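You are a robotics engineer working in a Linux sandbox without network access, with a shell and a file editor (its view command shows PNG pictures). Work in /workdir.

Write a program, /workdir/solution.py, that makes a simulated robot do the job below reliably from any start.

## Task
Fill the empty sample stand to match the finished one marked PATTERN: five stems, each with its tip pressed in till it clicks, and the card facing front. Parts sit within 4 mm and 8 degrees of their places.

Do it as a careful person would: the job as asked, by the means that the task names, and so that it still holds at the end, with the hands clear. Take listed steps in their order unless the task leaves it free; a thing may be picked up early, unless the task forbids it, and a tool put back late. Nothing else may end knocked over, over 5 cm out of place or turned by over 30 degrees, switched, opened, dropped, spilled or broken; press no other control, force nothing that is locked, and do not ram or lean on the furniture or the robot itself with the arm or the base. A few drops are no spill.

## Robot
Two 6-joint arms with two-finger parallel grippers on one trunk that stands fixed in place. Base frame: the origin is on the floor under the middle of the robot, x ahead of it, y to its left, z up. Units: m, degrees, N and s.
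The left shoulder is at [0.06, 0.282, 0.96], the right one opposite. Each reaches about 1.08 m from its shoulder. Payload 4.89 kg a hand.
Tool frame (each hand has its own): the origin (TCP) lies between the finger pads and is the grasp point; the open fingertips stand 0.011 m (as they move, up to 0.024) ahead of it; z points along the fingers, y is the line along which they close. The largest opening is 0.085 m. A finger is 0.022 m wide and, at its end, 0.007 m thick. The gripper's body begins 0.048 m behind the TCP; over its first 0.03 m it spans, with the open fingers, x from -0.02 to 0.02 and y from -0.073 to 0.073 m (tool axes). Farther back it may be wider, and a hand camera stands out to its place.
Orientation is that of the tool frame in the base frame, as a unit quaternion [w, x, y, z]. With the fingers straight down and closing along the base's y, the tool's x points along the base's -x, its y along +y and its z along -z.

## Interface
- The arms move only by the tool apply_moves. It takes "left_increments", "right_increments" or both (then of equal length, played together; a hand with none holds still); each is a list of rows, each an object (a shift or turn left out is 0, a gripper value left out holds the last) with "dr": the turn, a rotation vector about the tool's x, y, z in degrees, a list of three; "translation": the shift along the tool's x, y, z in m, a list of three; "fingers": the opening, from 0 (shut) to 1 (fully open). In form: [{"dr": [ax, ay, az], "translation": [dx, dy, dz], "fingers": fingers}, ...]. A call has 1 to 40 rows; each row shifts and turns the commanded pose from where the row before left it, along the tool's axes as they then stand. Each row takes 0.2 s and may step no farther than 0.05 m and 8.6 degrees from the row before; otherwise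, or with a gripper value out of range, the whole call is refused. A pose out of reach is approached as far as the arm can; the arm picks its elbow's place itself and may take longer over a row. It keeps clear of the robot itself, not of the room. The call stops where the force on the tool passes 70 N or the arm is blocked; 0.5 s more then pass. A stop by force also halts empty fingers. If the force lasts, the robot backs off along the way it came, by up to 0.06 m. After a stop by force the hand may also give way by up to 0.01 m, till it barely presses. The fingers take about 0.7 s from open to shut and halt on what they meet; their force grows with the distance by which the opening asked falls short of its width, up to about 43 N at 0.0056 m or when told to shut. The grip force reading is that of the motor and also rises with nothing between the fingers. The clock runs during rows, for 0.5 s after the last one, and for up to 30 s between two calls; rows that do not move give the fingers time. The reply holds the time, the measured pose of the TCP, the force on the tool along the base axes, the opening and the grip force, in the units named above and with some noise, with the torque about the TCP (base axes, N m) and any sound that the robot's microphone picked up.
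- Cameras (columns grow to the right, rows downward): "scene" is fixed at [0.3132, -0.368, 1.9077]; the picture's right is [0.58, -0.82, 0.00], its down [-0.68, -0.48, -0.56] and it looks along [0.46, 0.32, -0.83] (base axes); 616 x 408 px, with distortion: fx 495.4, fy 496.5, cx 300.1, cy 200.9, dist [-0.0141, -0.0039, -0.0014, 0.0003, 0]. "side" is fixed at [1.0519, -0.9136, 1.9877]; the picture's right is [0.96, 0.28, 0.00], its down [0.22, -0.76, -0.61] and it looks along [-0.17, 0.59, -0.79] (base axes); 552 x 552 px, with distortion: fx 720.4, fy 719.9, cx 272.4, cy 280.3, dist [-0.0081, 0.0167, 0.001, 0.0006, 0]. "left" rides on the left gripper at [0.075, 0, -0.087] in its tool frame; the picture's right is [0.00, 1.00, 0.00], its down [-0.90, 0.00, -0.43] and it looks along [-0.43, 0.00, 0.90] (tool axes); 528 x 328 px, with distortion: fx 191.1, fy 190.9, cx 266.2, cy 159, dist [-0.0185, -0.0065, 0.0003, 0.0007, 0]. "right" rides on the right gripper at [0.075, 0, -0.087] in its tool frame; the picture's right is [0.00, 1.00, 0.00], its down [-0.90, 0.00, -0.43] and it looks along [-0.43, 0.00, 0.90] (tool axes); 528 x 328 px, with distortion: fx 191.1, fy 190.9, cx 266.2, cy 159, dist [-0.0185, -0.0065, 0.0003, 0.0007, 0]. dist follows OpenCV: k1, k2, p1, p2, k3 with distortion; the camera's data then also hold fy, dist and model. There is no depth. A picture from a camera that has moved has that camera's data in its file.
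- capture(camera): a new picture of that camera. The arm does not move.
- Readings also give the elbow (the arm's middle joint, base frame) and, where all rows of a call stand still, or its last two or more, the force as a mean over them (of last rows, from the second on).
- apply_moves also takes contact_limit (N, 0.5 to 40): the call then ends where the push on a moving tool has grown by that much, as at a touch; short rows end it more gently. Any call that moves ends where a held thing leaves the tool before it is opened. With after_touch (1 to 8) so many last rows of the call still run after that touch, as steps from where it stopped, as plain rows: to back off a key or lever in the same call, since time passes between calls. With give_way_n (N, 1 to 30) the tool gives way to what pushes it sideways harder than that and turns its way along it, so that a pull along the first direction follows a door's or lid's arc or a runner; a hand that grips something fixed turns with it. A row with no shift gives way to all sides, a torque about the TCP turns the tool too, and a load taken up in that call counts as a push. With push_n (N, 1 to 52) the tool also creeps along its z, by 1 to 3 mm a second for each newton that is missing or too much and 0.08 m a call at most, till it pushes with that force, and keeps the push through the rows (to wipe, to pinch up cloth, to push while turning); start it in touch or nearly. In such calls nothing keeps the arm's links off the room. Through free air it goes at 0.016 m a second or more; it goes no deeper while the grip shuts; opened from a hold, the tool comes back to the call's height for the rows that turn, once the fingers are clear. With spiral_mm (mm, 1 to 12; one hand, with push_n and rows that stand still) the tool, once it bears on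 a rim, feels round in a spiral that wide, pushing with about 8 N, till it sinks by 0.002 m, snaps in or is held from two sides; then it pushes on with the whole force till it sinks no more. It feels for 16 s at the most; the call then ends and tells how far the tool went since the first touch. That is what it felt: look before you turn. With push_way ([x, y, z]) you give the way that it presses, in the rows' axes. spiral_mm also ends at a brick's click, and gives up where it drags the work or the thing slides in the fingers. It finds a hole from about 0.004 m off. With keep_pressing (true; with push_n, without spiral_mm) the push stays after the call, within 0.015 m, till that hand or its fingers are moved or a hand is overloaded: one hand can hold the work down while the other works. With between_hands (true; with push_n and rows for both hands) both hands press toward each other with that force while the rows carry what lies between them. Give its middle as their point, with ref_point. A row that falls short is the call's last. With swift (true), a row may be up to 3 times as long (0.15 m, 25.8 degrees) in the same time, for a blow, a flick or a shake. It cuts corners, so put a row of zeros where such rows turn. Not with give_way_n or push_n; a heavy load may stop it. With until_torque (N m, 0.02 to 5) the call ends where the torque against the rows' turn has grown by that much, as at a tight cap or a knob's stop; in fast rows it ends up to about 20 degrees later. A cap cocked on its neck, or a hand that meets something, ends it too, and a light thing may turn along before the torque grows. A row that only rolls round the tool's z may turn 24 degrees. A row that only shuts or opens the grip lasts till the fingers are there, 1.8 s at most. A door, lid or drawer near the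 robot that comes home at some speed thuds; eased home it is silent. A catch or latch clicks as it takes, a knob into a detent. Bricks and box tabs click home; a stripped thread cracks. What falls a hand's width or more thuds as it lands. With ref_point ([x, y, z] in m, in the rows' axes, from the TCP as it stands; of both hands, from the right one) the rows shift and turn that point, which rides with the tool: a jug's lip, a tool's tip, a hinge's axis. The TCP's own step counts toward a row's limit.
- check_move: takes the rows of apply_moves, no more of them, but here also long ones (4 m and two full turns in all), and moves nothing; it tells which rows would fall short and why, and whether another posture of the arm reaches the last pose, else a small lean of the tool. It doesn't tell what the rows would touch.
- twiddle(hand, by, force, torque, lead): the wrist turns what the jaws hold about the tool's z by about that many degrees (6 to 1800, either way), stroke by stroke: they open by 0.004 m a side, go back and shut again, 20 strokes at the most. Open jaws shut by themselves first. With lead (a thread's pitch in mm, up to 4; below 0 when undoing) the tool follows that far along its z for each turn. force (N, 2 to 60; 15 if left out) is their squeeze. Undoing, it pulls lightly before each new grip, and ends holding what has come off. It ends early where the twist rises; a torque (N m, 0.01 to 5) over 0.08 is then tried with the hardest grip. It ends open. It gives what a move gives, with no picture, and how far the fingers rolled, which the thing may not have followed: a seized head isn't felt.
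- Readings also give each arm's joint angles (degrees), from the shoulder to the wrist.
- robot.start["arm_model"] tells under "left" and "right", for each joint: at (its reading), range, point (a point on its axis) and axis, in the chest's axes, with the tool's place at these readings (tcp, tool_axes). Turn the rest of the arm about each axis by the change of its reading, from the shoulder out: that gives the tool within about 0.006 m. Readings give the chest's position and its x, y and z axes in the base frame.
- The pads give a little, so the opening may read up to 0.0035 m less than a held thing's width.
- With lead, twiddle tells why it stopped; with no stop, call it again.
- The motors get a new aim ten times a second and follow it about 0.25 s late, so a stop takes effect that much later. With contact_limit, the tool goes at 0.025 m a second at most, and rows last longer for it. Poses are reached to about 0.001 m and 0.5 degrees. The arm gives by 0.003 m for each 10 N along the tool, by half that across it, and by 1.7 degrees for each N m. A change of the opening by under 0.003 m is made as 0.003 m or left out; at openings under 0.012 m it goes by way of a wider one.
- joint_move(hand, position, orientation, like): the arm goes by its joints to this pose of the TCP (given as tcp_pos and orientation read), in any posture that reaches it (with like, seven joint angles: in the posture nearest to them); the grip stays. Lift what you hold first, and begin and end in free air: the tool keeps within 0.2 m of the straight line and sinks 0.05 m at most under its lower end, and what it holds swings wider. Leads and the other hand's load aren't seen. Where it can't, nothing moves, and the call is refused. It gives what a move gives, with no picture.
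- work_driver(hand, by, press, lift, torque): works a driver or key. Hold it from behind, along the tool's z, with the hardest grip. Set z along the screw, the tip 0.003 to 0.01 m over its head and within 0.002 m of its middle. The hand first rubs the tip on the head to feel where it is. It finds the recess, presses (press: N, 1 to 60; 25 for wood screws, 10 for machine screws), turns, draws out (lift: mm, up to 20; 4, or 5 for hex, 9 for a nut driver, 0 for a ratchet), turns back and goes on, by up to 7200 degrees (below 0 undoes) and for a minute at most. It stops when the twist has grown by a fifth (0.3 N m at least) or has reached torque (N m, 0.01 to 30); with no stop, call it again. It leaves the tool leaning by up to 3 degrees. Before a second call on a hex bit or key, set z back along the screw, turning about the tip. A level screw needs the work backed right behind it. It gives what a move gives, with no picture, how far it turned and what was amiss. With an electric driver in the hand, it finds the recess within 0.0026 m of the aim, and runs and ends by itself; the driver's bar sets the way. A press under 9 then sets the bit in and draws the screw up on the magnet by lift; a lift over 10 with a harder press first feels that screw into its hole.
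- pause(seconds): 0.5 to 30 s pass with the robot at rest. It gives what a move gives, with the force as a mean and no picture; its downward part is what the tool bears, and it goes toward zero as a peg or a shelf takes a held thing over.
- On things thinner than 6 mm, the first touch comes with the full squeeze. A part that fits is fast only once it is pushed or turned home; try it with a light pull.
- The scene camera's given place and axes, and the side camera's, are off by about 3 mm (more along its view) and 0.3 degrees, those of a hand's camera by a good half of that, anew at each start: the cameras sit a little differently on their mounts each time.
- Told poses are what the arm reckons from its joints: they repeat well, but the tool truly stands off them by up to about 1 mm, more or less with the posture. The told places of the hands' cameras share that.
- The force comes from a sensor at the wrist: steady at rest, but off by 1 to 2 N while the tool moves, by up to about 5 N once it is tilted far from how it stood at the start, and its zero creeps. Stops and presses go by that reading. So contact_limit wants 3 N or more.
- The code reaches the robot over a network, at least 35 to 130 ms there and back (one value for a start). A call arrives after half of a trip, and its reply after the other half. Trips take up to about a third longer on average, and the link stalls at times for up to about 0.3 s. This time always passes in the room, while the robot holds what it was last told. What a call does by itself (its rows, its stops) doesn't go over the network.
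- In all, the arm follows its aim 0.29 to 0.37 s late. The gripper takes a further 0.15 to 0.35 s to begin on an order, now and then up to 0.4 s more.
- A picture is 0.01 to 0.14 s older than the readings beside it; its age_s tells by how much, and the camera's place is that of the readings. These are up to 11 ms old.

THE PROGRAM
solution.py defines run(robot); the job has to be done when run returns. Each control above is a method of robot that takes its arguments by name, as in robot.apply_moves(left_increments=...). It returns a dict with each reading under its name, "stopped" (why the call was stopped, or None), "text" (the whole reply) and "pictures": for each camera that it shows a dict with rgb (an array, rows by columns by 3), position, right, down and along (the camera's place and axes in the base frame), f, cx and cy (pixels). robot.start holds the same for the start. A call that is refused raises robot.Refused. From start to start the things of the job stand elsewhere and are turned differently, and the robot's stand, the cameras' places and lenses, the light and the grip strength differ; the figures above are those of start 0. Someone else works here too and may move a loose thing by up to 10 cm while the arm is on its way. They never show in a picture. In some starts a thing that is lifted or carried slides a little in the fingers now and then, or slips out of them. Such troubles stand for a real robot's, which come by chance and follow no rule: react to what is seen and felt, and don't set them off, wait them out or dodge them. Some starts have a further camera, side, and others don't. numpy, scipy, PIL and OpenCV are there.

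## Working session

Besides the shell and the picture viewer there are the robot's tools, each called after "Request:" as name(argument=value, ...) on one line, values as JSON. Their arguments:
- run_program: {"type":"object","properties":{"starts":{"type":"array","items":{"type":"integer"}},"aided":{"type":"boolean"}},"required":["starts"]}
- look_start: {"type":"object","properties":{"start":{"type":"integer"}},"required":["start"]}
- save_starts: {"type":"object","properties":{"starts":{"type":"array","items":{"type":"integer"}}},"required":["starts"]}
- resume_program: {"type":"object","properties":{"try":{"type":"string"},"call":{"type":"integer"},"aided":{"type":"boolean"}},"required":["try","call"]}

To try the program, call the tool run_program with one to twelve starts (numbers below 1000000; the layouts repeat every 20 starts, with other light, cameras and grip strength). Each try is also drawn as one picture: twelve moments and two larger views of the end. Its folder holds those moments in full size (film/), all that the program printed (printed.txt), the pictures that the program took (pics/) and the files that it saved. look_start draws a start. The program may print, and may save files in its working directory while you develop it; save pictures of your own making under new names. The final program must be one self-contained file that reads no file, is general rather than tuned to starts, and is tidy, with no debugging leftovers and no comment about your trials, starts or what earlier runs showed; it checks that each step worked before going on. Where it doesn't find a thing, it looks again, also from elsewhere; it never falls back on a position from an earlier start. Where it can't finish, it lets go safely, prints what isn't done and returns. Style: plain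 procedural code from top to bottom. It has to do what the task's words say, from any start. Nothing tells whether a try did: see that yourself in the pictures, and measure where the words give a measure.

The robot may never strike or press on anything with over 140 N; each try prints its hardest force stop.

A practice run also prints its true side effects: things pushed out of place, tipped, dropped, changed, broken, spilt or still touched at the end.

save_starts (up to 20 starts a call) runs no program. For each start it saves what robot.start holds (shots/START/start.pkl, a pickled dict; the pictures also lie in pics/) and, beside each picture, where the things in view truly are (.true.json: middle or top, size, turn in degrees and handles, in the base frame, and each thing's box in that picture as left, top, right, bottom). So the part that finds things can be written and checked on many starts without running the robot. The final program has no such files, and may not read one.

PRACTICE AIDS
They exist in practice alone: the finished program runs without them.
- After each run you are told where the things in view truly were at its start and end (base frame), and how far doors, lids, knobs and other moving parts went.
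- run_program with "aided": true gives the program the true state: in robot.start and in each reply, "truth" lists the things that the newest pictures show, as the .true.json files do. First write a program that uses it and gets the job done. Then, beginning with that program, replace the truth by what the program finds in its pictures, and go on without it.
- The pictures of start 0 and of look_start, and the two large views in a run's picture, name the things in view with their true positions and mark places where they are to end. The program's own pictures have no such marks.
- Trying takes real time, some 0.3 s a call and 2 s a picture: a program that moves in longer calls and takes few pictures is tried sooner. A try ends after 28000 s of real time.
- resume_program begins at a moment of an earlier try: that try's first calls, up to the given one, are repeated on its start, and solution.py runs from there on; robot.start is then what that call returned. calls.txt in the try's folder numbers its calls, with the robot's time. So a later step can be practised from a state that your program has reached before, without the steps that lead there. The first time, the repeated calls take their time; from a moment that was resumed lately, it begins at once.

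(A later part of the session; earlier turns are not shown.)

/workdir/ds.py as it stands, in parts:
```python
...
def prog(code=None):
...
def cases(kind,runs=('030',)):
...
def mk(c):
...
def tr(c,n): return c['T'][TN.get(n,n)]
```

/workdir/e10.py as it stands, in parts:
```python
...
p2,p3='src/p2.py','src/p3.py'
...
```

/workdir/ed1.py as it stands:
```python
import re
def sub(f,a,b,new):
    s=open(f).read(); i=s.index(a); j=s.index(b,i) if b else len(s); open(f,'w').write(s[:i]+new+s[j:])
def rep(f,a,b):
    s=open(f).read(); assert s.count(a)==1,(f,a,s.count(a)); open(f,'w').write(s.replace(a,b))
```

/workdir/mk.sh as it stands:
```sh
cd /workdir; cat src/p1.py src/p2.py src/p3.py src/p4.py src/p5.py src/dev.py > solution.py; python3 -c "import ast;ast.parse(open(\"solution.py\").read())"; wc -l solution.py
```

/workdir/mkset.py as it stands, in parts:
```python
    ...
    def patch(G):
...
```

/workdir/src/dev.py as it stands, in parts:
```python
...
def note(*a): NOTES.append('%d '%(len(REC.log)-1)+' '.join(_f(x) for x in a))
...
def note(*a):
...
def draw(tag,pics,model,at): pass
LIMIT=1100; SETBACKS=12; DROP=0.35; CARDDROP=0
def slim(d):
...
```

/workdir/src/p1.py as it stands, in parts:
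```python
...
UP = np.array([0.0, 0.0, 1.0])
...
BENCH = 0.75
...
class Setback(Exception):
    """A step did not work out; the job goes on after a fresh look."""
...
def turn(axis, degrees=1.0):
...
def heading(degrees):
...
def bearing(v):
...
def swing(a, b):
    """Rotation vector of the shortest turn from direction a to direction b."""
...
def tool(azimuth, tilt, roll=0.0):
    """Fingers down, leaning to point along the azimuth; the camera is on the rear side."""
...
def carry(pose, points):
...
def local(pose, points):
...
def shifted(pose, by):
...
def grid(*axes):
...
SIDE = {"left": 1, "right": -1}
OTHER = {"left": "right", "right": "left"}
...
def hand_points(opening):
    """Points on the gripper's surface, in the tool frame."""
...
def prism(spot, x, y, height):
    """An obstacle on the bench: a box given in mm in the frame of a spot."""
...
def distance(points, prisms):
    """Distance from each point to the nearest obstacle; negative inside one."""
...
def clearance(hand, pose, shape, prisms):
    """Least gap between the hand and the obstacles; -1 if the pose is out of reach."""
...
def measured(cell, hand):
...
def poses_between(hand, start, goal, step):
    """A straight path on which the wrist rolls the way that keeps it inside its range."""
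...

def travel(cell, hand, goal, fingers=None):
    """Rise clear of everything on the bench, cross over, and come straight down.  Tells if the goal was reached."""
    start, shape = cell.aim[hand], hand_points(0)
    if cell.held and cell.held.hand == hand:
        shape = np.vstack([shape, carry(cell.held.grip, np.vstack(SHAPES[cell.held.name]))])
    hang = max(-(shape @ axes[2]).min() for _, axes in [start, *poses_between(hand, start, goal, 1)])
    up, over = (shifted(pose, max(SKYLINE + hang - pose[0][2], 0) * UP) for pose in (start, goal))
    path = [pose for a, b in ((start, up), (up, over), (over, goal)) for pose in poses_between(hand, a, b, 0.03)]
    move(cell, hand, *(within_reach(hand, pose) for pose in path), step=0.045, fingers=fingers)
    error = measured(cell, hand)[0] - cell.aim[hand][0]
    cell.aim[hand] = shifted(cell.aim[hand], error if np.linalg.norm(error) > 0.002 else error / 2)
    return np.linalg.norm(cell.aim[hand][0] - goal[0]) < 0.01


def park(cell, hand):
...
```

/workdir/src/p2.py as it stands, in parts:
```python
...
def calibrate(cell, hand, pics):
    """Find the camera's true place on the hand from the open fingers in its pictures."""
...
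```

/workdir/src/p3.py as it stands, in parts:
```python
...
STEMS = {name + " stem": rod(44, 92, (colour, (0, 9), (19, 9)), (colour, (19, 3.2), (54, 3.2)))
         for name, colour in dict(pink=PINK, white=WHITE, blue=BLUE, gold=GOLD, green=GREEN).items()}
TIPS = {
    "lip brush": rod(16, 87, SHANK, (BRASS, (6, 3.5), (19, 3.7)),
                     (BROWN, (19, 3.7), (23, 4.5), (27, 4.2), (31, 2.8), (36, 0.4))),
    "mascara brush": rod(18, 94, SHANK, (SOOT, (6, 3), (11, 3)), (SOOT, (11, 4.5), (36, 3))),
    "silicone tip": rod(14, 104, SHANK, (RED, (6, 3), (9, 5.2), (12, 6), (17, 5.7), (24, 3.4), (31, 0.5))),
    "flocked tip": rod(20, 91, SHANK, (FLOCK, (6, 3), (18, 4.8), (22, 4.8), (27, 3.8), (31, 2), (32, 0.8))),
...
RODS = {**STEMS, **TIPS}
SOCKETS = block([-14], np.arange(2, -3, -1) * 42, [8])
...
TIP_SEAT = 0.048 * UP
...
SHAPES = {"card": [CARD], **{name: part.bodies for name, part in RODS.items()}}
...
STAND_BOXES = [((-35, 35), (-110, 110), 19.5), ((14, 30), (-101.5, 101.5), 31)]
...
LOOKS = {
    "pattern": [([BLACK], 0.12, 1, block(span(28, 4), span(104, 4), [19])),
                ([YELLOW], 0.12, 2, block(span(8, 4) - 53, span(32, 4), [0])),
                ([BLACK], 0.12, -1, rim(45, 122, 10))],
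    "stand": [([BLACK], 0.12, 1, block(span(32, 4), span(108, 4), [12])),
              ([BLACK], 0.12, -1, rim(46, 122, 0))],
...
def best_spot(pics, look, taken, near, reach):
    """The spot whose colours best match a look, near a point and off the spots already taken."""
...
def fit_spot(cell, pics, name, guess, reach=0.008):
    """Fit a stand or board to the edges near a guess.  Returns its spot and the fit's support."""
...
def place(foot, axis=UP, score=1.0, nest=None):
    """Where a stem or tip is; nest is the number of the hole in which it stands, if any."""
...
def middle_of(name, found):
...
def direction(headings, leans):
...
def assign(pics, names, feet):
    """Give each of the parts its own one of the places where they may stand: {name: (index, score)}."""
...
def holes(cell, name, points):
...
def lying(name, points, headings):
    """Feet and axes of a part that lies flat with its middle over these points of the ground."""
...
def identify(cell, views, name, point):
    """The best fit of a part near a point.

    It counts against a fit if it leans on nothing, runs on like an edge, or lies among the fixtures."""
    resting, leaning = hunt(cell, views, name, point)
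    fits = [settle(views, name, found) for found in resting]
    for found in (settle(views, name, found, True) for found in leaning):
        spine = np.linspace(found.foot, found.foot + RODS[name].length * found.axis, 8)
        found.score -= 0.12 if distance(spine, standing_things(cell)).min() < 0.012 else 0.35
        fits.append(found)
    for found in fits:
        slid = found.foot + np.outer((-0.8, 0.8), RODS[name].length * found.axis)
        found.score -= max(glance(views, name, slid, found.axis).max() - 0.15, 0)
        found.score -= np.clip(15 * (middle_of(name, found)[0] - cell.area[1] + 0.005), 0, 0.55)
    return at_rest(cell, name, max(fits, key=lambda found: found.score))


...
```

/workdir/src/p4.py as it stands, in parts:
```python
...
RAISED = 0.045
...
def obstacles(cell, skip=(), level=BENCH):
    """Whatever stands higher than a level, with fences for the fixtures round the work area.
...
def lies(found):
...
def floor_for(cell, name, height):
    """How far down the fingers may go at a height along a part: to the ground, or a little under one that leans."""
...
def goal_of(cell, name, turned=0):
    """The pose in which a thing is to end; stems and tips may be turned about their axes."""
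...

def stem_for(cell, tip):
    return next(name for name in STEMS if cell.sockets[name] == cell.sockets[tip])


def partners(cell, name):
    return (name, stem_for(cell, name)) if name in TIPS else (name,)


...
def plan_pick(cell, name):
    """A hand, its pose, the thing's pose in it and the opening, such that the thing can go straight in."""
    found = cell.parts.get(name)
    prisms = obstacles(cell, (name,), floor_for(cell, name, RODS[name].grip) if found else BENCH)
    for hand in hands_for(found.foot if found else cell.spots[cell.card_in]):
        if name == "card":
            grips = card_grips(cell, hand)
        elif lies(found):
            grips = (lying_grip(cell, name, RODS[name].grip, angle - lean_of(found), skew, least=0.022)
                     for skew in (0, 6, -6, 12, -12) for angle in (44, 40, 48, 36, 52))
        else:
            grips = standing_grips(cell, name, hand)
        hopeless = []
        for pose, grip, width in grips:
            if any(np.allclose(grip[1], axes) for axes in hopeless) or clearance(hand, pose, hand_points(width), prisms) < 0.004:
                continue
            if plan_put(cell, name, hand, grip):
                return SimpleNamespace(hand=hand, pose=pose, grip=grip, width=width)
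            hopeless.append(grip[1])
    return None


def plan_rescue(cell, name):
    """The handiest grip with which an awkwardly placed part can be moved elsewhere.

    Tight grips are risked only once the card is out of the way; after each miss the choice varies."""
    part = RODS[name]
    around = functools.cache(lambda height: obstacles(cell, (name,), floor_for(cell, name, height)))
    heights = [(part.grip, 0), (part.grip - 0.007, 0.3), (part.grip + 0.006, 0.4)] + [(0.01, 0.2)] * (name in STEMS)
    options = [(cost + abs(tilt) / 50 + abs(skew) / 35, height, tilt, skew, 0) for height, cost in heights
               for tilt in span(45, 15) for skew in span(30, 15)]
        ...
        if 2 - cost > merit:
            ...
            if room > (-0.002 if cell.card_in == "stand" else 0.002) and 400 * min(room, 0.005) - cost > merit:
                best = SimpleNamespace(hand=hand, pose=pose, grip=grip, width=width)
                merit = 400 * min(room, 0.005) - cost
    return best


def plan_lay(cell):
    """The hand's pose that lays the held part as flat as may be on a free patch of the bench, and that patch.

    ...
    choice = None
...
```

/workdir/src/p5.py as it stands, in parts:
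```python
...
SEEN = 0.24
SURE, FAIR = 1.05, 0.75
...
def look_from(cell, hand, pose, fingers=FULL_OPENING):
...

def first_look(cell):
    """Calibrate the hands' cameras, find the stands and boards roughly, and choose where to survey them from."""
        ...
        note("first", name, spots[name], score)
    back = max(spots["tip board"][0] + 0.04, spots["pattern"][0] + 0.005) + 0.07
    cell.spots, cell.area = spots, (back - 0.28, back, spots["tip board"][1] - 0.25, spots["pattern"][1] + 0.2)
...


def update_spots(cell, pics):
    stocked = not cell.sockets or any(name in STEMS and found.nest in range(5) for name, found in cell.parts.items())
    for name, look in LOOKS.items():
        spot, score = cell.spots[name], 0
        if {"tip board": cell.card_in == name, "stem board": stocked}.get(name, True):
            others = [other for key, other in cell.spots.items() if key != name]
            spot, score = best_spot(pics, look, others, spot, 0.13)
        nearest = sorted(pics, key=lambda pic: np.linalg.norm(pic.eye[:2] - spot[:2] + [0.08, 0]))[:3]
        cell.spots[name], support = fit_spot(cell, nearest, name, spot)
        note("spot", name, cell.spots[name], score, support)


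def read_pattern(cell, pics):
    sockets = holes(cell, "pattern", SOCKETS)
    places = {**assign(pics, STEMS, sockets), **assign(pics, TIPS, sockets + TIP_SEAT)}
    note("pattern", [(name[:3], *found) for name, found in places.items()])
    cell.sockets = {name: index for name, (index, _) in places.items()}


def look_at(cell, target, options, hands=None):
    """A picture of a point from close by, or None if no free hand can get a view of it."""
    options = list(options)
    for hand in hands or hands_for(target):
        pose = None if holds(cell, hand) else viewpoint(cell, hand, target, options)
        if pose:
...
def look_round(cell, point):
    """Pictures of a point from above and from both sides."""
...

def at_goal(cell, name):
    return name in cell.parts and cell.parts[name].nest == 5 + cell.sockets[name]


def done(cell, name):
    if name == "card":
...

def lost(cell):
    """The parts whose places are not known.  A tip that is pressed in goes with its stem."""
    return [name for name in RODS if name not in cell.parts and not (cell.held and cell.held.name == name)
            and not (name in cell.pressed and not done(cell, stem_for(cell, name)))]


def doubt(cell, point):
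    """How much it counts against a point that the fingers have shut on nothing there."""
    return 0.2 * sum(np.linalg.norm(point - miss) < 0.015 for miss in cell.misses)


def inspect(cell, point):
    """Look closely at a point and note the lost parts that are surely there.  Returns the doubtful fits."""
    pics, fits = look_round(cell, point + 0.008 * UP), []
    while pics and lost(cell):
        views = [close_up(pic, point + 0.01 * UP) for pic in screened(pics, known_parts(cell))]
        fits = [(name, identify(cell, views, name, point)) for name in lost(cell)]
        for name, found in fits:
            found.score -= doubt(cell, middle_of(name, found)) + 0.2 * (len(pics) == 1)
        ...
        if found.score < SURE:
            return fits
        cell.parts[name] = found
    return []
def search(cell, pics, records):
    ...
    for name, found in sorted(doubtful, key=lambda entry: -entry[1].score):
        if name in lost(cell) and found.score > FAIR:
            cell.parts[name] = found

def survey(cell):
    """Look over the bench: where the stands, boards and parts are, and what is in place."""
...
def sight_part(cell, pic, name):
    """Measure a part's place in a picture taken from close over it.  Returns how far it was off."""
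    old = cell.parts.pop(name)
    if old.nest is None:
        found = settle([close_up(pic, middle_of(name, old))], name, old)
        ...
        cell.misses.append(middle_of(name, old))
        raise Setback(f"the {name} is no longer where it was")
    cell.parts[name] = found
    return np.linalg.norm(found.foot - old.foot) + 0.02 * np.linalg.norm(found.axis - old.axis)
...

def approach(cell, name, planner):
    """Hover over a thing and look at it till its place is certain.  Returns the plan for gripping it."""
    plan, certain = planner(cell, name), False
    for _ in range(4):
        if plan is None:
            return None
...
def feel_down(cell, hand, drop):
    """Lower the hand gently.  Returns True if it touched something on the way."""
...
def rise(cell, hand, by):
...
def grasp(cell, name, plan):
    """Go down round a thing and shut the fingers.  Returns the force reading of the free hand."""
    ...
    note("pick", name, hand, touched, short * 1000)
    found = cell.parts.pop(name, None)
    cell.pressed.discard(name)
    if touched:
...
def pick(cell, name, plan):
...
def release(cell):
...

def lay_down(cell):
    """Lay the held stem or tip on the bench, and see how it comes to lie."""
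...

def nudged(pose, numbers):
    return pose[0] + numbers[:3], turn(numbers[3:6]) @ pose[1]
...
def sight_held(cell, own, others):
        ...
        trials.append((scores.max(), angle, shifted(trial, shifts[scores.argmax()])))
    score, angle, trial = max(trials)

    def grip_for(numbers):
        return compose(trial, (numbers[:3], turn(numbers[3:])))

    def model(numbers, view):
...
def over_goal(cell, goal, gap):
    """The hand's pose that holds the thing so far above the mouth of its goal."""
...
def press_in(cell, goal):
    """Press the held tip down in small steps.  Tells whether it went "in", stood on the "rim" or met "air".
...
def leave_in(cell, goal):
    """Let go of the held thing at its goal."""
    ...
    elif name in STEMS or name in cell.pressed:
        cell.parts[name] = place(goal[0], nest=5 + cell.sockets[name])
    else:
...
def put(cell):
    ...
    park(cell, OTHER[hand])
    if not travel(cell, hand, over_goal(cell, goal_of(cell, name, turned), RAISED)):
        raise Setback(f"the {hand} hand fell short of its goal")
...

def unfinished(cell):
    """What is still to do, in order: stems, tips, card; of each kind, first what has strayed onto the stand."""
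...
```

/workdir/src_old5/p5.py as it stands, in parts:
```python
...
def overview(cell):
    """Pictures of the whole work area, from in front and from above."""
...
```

```bash
cd /workdir; cat > e42.py <<'E'
from ed1 import *
f='src/p1.py'
rep(f,'''def travel(cell, hand, goal, fingers=None):
    """Rise clear of everything on the bench, cross over, and come straight down.  Tells if the goal was reached."""
''','''def travel(cell, hand, goal, fingers=None, aside=(0, 0, 0)):
    """Rise clear of everything on the bench, cross over, and come straight down.  Tells if the goal was reached.

    The crossing goes by way of a point that lies "aside" from the goal."""
''')
rep(f,'''    path = [pose for a, b in ((start, up), (up, over), (over, goal)) for pose in poses_between(hand, a, b, 0.03)]
''','''    corners = [start, up, *[shifted(over, aside)] * any(aside), over, goal]
    path = [pose for a, b in zip(corners, corners[1:]) for pose in poses_between(hand, a, b, 0.03)]
''')
f='src/p3.py'
rep(f,'.max() - 0.15, 0)','.max() - 0.18, 0)')
f='src/p4.py'
rep(f,'''def partners(cell, name):
    return (name, stem_for(cell, name)) if name in TIPS else (name,)
''','''def riders(cell, name):
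    """The tip that is pressed into this stem, if there is one."""
    return [tip for tip in cell.pressed if stem_for(cell, tip) == name]


def partners(cell, name):
    return [name, stem_for(cell, name)] if name in TIPS else [name, *riders(cell, name)]


def imagined(cell, gone=(), **parts):
    """The cell as it would be with some parts gone and others in new places."""
    kept = {name: found for name, found in cell.parts.items() if name not in gone}
    return SimpleNamespace(**{**vars(cell), "parts": {**kept, **parts}})
''')
rep(f,'prisms = obstacles(cell, (name,), floor_for(cell, name, RODS[name].grip) if found else BENCH)',
      'prisms = obstacles(cell, [name, *riders(cell, name)], floor_for(cell, name, RODS[name].grip) if found else BENCH)')
rep(f,'lambda height: obstacles(cell, (name,), floor_for','lambda height: obstacles(cell, [name, *riders(cell, name)], floor_for')
sub(f,'def plan_lay',None,'''def in_the_way(cell, name):
    """The fewest stems that have to leave the stand before a part among them can be taken."""
    middle = middle_of(name, cell.parts[name])
    near = sorted((stem for stem in STEMS if at_goal(cell, stem)),
                  key=lambda stem: np.linalg.norm(cell.parts[stem].foot - middle))
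    for count in (1, 2, 3):
        plan = plan_rescue(imagined(cell, [part for stem in near[:count] for part in partners(cell, stem)]), name)
        if plan and (plan.handy or count > 1):
            return near[:count]
    return []


def plan_lay(cell, upright):
    """The hand's pose that puts the held part on a free patch of the bench, and that patch.

    Unless it is to stand upright it is laid as flat as may be, and if possible so that it can go
    straight to its place from there."""
    name, hand, grip = cell.held.name, cell.held.hand, cell.held.grip
    prisms, (front, back, right, left), stand = obstacles(cell), cell.area, cell.spots["stand"]
    points = grid(np.arange(front + 0.09, back - 0.08, 0.02), np.arange(right + 0.1, left - 0.1, 0.02), [BENCH])
    room = np.minimum(distance(points, prisms), 0.06) - 0.03 * abs(points[:, 1] - stand[1] + 0.12)
    room -= upright * 0.3 * np.maximum(0.2 - abs(points[:, 1] - stand[1]), 0)
    shape = np.vstack([hand_points(0.012), carry(grip, np.vstack(SHAPES[name]))])
    choice = None
    for share in (1, 0.7, 0.4, 0)[:1 if upright else 4]:
        for point, azimuth in itertools.product(points[np.argsort(-room)[:24]], (45, -45, 80, -80, 135, -135, 0)):
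            axis = tool(azimuth, 0) @ grip[1][:, 2]
            axes = turn(swing(axis, UP if upright else direction(bearing(axis), RODS[name].lie)), share) @ tool(azimuth, 0)
            middle = axes @ carry(grip, UP * RODS[name].length / 2)
            pose = point - np.r_[middle[:2], (shape @ axes[2]).min()], axes
            if clearance(hand, pose, hand_points(0.05), prisms) > 0.008:
                laid = place(point) if upright else place(*lying(name, point, bearing(axis)))
                if share < 1 or plan_pick(imagined(cell, **{name: laid}), name):
                    return pose, point
                choice = choice or (pose, point)
        if choice:
            return choice
    raise Setback(f"there is no room to put the {name} down")
''')
rep(f,'best = SimpleNamespace(hand=hand, pose=pose, grip=grip, width=width)\n','best = SimpleNamespace(hand=hand, pose=pose, grip=grip, width=width, handy=abs(skew) < 50 and room > 0.002)\n')
rep(f,'def stem_for(cell, tip):','''def at_goal(cell, name):
    return name in cell.parts and cell.parts[name].nest == 5 + cell.sockets[name]


def stem_for(cell, tip):''')
f='src/p5.py'
rep(f,'''def at_goal(cell, name):
    return name in cell.parts and cell.parts[name].nest == 5 + cell.sockets[name]


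''','')
sub(f,'def first_look','    back = max(spots','''def overview(cell, x):
    """Pictures of the whole bench from high up; they serve to calibrate the hands' cameras, too."""
    pics = []
    for hand, ys in (("left", (0.08, 0.3)), ("right", (-0.16, -0.4))):
        pics += [look_from(cell, hand, (np.array([x, y, 0.98]), tool(0, 15))) for y in ys]
        calibrate(cell, hand, pics[-2:])
    return pics


def find_spot(cell, pics, name, others, near=(0.74, 0), reach=0.55):
    """Find a stand or board by its colours.  If it doesn't show, look again from elsewhere."""
    spot, score = best_spot(pics, LOOKS[name], others, near, reach)
    if score < 0.15:
        spot, score = best_spot(pics + overview(cell, 0.68), LOOKS[name], others, (0.74, 0), 0.55)
    note("first" if reach > 0.2 else "found", name, spot, score)
    if score < 0.15:
        raise Setback(f"the {name} is nowhere to be seen")
    return spot


def first_look(cell):
    """Find the stands and boards roughly, and choose where to survey them from."""
    pics, spots = overview(cell, 0.58), {}
    for name in LOOKS:
        spots[name] = find_spot(cell, pics, name, list(spots.values()))
''')
sub(f,'def update_spots','def look_at','''def update_spots(cell, pics):
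    stocked = not cell.sockets or any(name in STEMS and found.nest in range(5) for name, found in cell.parts.items())
    for name, spot in list(cell.spots.items()):
        if {"tip board": cell.card_in == name, "stem board": stocked}.get(name, True):
            spot = find_spot(cell, pics, name, [other for key, other in cell.spots.items() if key != name], spot, 0.13)
        nearest = sorted(pics, key=lambda pic: np.linalg.norm(pic.eye[:2] - spot[:2] + [0.08, 0]))[:3]
        cell.spots[name], support = fit_spot(cell, nearest, name, spot)
        note("spot", name, cell.spots[name], 0, support)


def read_pattern(cell, pics):
    """Note which stem and tip stand in which socket; of each kind, four must show clearly."""
    sockets = holes(cell, "pattern", SOCKETS)
    for again in (False, True):
        pics = pics + (look_round(cell, sockets[2] + TIP_SEAT) if again else [])
        kinds = assign(pics, STEMS, sockets), assign(pics, TIPS, sockets + TIP_SEAT)
        note("pattern", [(name[:3], *found) for kind in kinds for name, found in kind.items()])
        if all(sum(score > SEEN for _, score in kind.values()) >= 4 for kind in kinds):
            cell.sockets = {name: index for kind in kinds for name, (index, _) in kind.items()}
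            return
    raise Setback("the pattern can't be made out")


''')
rep(f,'''def lost(cell):
    """The parts whose places are not known.  A tip that is pressed in goes with its stem."""
    return [name for name in RODS if name not in cell.parts and not (cell.held and cell.held.name == name)
            and not (name in cell.pressed and not done(cell, stem_for(cell, name)))]
''','''def lost(cell):
    """The parts whose places are not known.  A tip that is pressed in goes with its stem."""
    return [name for name in RODS if name not in cell.parts and not (cell.held and cell.held.name == name)
            and not (name in cell.pressed and not done(cell, stem_for(cell, name)))]


def remember(cell, name, found):
    cell.parts[name] = found
    for tip in riders(cell, name):
        nest = found.nest if at_goal(cell, name) else None
        cell.parts[tip] = place(found.foot + TIP_SEAT[2] * found.axis, found.axis, nest=nest)


def forget(cell, name):
    for tip in riders(cell, name):
        cell.parts.pop(tip, None)
    return cell.parts.pop(name, None)
''')
rep(f,'''            return fits
        cell.parts[name] = found''','''            return fits
        remember(cell, name, found)''')
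rep(f,'''found.score > FAIR:
            cell.parts[name] = found''','''found.score > FAIR:
            remember(cell, name, found)''')
rep(f,'old = cell.parts.pop(name)\n','old = forget(cell, name)\n')
rep(f,'''where it was")
    cell.parts[name] = found''','''where it was")
    remember(cell, name, found)''')
rep(f,'found = cell.parts.pop(name, None)\n    cell.pressed','found = forget(cell, name)\n    cell.pressed')
rep(f,'cell.parts[name] = place(goal[0], nest=5 + cell.sockets[name])','remember(cell, name, place(goal[0], nest=5 + cell.sockets[name]))')
sub(f,'def approach','    for _ in range(4)','''def approach(cell, name, planner):
    """Hover over a thing and look at it till its place is certain.  Returns the plan for gripping it."""
    plan, certain = planner(cell, name), False
    cell.tries[name] += plan is not None
''')
sub(f,'def lay_down','def nudged','''def set_down(cell, upright=False):
    """Put the held stem or tip on the bench, and see how it comes to rest."""
    hand, (pose, point) = cell.held.hand, plan_lay(cell, upright)
    park(cell, OTHER[hand])
    travel(cell, hand, shifted(pose, 0.05 * UP))
    feel_down(cell, hand, 0.058)
    rise(cell, hand, 0.0007 if upright else 0.001)
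    release(cell)
    rise(cell, hand, 0.02)
    inspect(cell, point)


''')
rep(f,'''    score, angle, trial = max(trials)
''','''    score, angle, trial = max(trials)
    if score < (0.7 if name in STEMS else 0.35):
        note("held", name, score)
        raise Setback(f"the {name} no longer shows between the fingers as it was taken")
''')
rep(f,'''    if not travel(cell, hand, over_goal(cell, goal_of(cell, name, turned), RAISED)):''','''    over_bare_bench = -0.07 * heading(cell.spots["stand"][2]) * (name != "card")
    if not travel(cell, hand, over_goal(cell, goal_of(cell, name, turned), RAISED), aside=over_bare_bench):''')
sub(f,'def unfinished',None,'''def strayed(cell, name):
    """Whether a part lies on the stand."""
    return (name in cell.parts and name not in cell.pressed and lies(cell.parts[name])
            and distance(middle_of(name, cell.parts[name])[None] * [1, 1, 0],
                         [prism(cell.spots["stand"], *STAND_BOXES[0])])[0] < 0.005)


def unfinished(cell):
    """What is still to do, in order: what lies on the stand, stems, tips, card."""
    order = sorted(RODS, key=lambda name: (not strayed(cell, name), name in TIPS, cell.sockets.get(name, 0)))
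    return [name for name in [*order, "card"] if not done(cell, name)]


def ready(cell, name):
    if name == "card":
        return cell.card_in == "tip board"
    return name in cell.parts and (name in STEMS or done(cell, stem_for(cell, name)))


def make_room(cell, name):
    """Stand the stems that hem in a part on the bench."""
    for stem in in_the_way(cell, name):
        plan = approach(cell, stem, plan_pick)
        if plan:
            cell.tries[name] += 0.5
            pick(cell, stem, plan)
            set_down(cell, upright=True)
            inspect(cell, middle_of(name, forget(cell, name)) - 0.005 * UP)
        if name not in cell.parts:
            raise Setback(f"the {name} is no longer where it was")


def fit_in(cell, name):
    """Bring a thing to its place, or else to a handier place on the bench."""
    plan = approach(cell, name, plan_pick) if ready(cell, name) else None
    if plan and name in TIPS and at_goal(cell, name):
        grasp(cell, name, plan)
        press_in(cell, goal_of(cell, name))
        leave_in(cell, goal_of(cell, name))
    elif plan:
        pick(cell, name, plan)
        put(cell)
    elif name in RODS and (strayed(cell, name) or ready(cell, name) and lies(cell.parts[name])):
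        if strayed(cell, name) and not getattr(plan_rescue(cell, name), "handy", False):
            make_room(cell, name)
        plan = approach(cell, name, plan_rescue)
        if plan:
            pick(cell, name, plan)
            set_down(cell)


def work(cell, stuck):
    """Take on the first thing that can be done; the card waits for the rest unless the job is stuck.

    Returns False if there was nothing."""
    left, before = unfinished(cell), dict(cell.tries)
    for name in sorted(left, key=lambda name: (name == "card", cell.tries[name] > 3)):
        if cell.tries[name] < 9 and (name != "card" or stuck or len(left) == 1):
            fit_in(cell, name)
        if cell.tries != before:
            return True
    return False


def withdraw(cell):
    for hand in sorted(SIDE, key=lambda hand: -cell.aim[hand][0][2]):
        park(cell, hand)


def run(robot):
    cell = SimpleNamespace(robot=robot, reading=robot.start, aim={}, mounts={}, lens_shift={}, white={}, held=None,
                           clicked=False, area=(0.70, 0.77, -0.45, 0.45), spots={}, parts={}, sockets={},
                           stations=[], records=[], misses=[], pressed=set(), card_in="tip board",
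                           tries=dict.fromkeys([*RODS, "card"], 0))
    for hand in SIDE:
        pose, raw = measured(cell, hand), robot.start["pictures"][hand]
        cell.aim[hand], cell.lens_shift[hand], cell.white[hand] = pose, np.zeros(3), np.float32([200] * 3)
        cell.mounts[hand] = local(pose, raw["position"]), np.array([raw["right"], raw["down"], raw["along"]]) @ pose[1]
    idle = 0
    for _ in range(40):
        try:
            if cell.held and cell.held.name in RODS:
                set_down(cell)
            withdraw(cell)
            survey(cell)
            if cell.held:
                put(cell)
            elif not unfinished(cell) or idle == 3:
                break
            idle += 1
            while work(cell, stuck=idle > 1):
                idle = 0
        except (Setback, robot.Refused) as trouble:
            idle = 0
            print("Setback:", trouble)
            note("SETBACK", trouble)
    withdraw(cell)
    print("Not done: " + ", ".join(unfinished(cell)) if unfinished(cell) else "The stand matches the pattern.")
''')
rep('src/dev.py','DROP=0.35','DROP=0')
E
python3 e42.py; sh mk.sh; cat > t45.py <<'E'
from ds import *
import time
G=prog(); globals().update({k:v for k,v in G.items() if k not in('draw','__builtins__','__name__')})
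for c in cases('rescue'):
    cell=mk(c); n=c['name']
    if strayed(cell,n) and np.linalg.norm(middle_of(n,cell.parts[n])-tr(c,n)['centre'])<0.006:
        t=time.time(); p=plan_rescue(cell,n); w=[] if p and p.handy else in_the_way(cell,n); s=''
        for stem in w:
            q=plan_pick(cell,stem); s+=' %s %s'%(stem[:3],q and q.hand)
            if q:
                forget(cell,stem); cell.held=SimpleNamespace(name=stem,hand=q.hand,grip=q.grip); pose,pt=plan_lay(cell,True); remember(cell,stem,place(pt)); cell.held=None; s+=str(np.round(pt[:2]-cell.spots['stand'][:2],2))
        if w: p2=plan_rescue(cell,n); s+=' then %s'%(p2 and p2.handy)
        print(c['d'][-3:],c['i'],n,p and p.handy,s,'%.1fs'%(time.time()-t))
E
python3 t45.py
```

```text
2012 solution.py
160 296 mascara brush None  blu right[-0.1  -0.42] then True 0.8s
160 507 mascara brush None  blu right[-0.1  -0.22] then True 0.9s
160 588 mascara brush False  blu right[-0.1  -0.22] then True 1.2s
161 423 white stem True  0.3s
161 588 white stem True  0.3s
161 620 white stem True  0.3s
165 338 blue stem True  0.5s
165 369 blue stem True  0.4s
165 400 blue stem True  0.4s
165 478 blue stem True  0.4s
166 76 pink stem True  0.0s
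166 511 lip brush None  gol right[-0.11 -0.2 ] gre right[-0.11 -0.42] blu right[-0.11 -0.26] then False 2.5s
166 575 lip brush None  gol right[-0.11 -0.42] gre right[-0.11 -0.2 ] blu right[-0.11 -0.26] then False 2.4s
178 324 flocked tip None  blu right[-0.09 -0.2 ] gol right[-0.09 -0.26] then True 1.2s
178 432 flocked tip None  blu left[-0.1  -0.18] gol right[-0.1  -0.24] then True 1.8s
178 507 flocked tip None  gol left[-0.1 -0.2] blu right[-0.1 -0.4] then True 2.1s
178 545 flocked tip None  blu None gol left[-0.1 -0.2] then False 2.5s
178 632 flocked tip None  blu None gol left[-0.1 -0.2] then False 2.2s
179 271 green stem True  0.2s
```

```bash
cd /workdir; cat > e43.py <<'E'
from ed1 import *
f='src/p4.py'
sub(f,'    for count in (1, 2, 3):','def plan_lay','''    plans = [plan_rescue(imagined(cell, [part for stem in near[:count] for part in partners(cell, stem)]), name)
             for count in range(4)]
    costs = [count + 2.5 * (not plan.handy) if plan else np.inf for count, plan in enumerate(plans)]
    return near[:np.argmin(costs)]


''')
f='src/p5.py'
rep(f,'if strayed(cell, name) and not getattr(plan_rescue(cell, name), "handy", False):','if strayed(cell, name):')
E
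python3 e43.py; sh mk.sh; python3 t45.py | grep -v stem
```

```text
2011 solution.py
160 296 mascara brush None  blu right[-0.1  -0.42] then True 1.3s
160 507 mascara brush None  blu right[-0.1  -0.22] then True 1.5s
160 588 mascara brush False  blu right[-0.1  -0.22] then True 1.8s
166 511 lip brush None  gol right[-0.11 -0.2 ] gre right[-0.11 -0.42] blu right[-0.11 -0.26] then False 3.1s
166 575 lip brush None  gol right[-0.11 -0.42] gre right[-0.11 -0.2 ] blu right[-0.11 -0.26] then False 2.9s
178 324 flocked tip None  blu right[-0.09 -0.2 ] gol right[-0.09 -0.26] then True 1.8s
178 432 flocked tip None  blu left[-0.1  -0.18] gol right[-0.1  -0.24] then True 2.2s
178 507 flocked tip None  gol left[-0.1 -0.2] blu right[-0.1 -0.4] then True 2.7s
178 545 flocked tip None  blu None gol left[-0.1 -0.2] then False 3.0s
178 632 flocked tip None  blu None gol left[-0.1 -0.2] then False 2.9s
```

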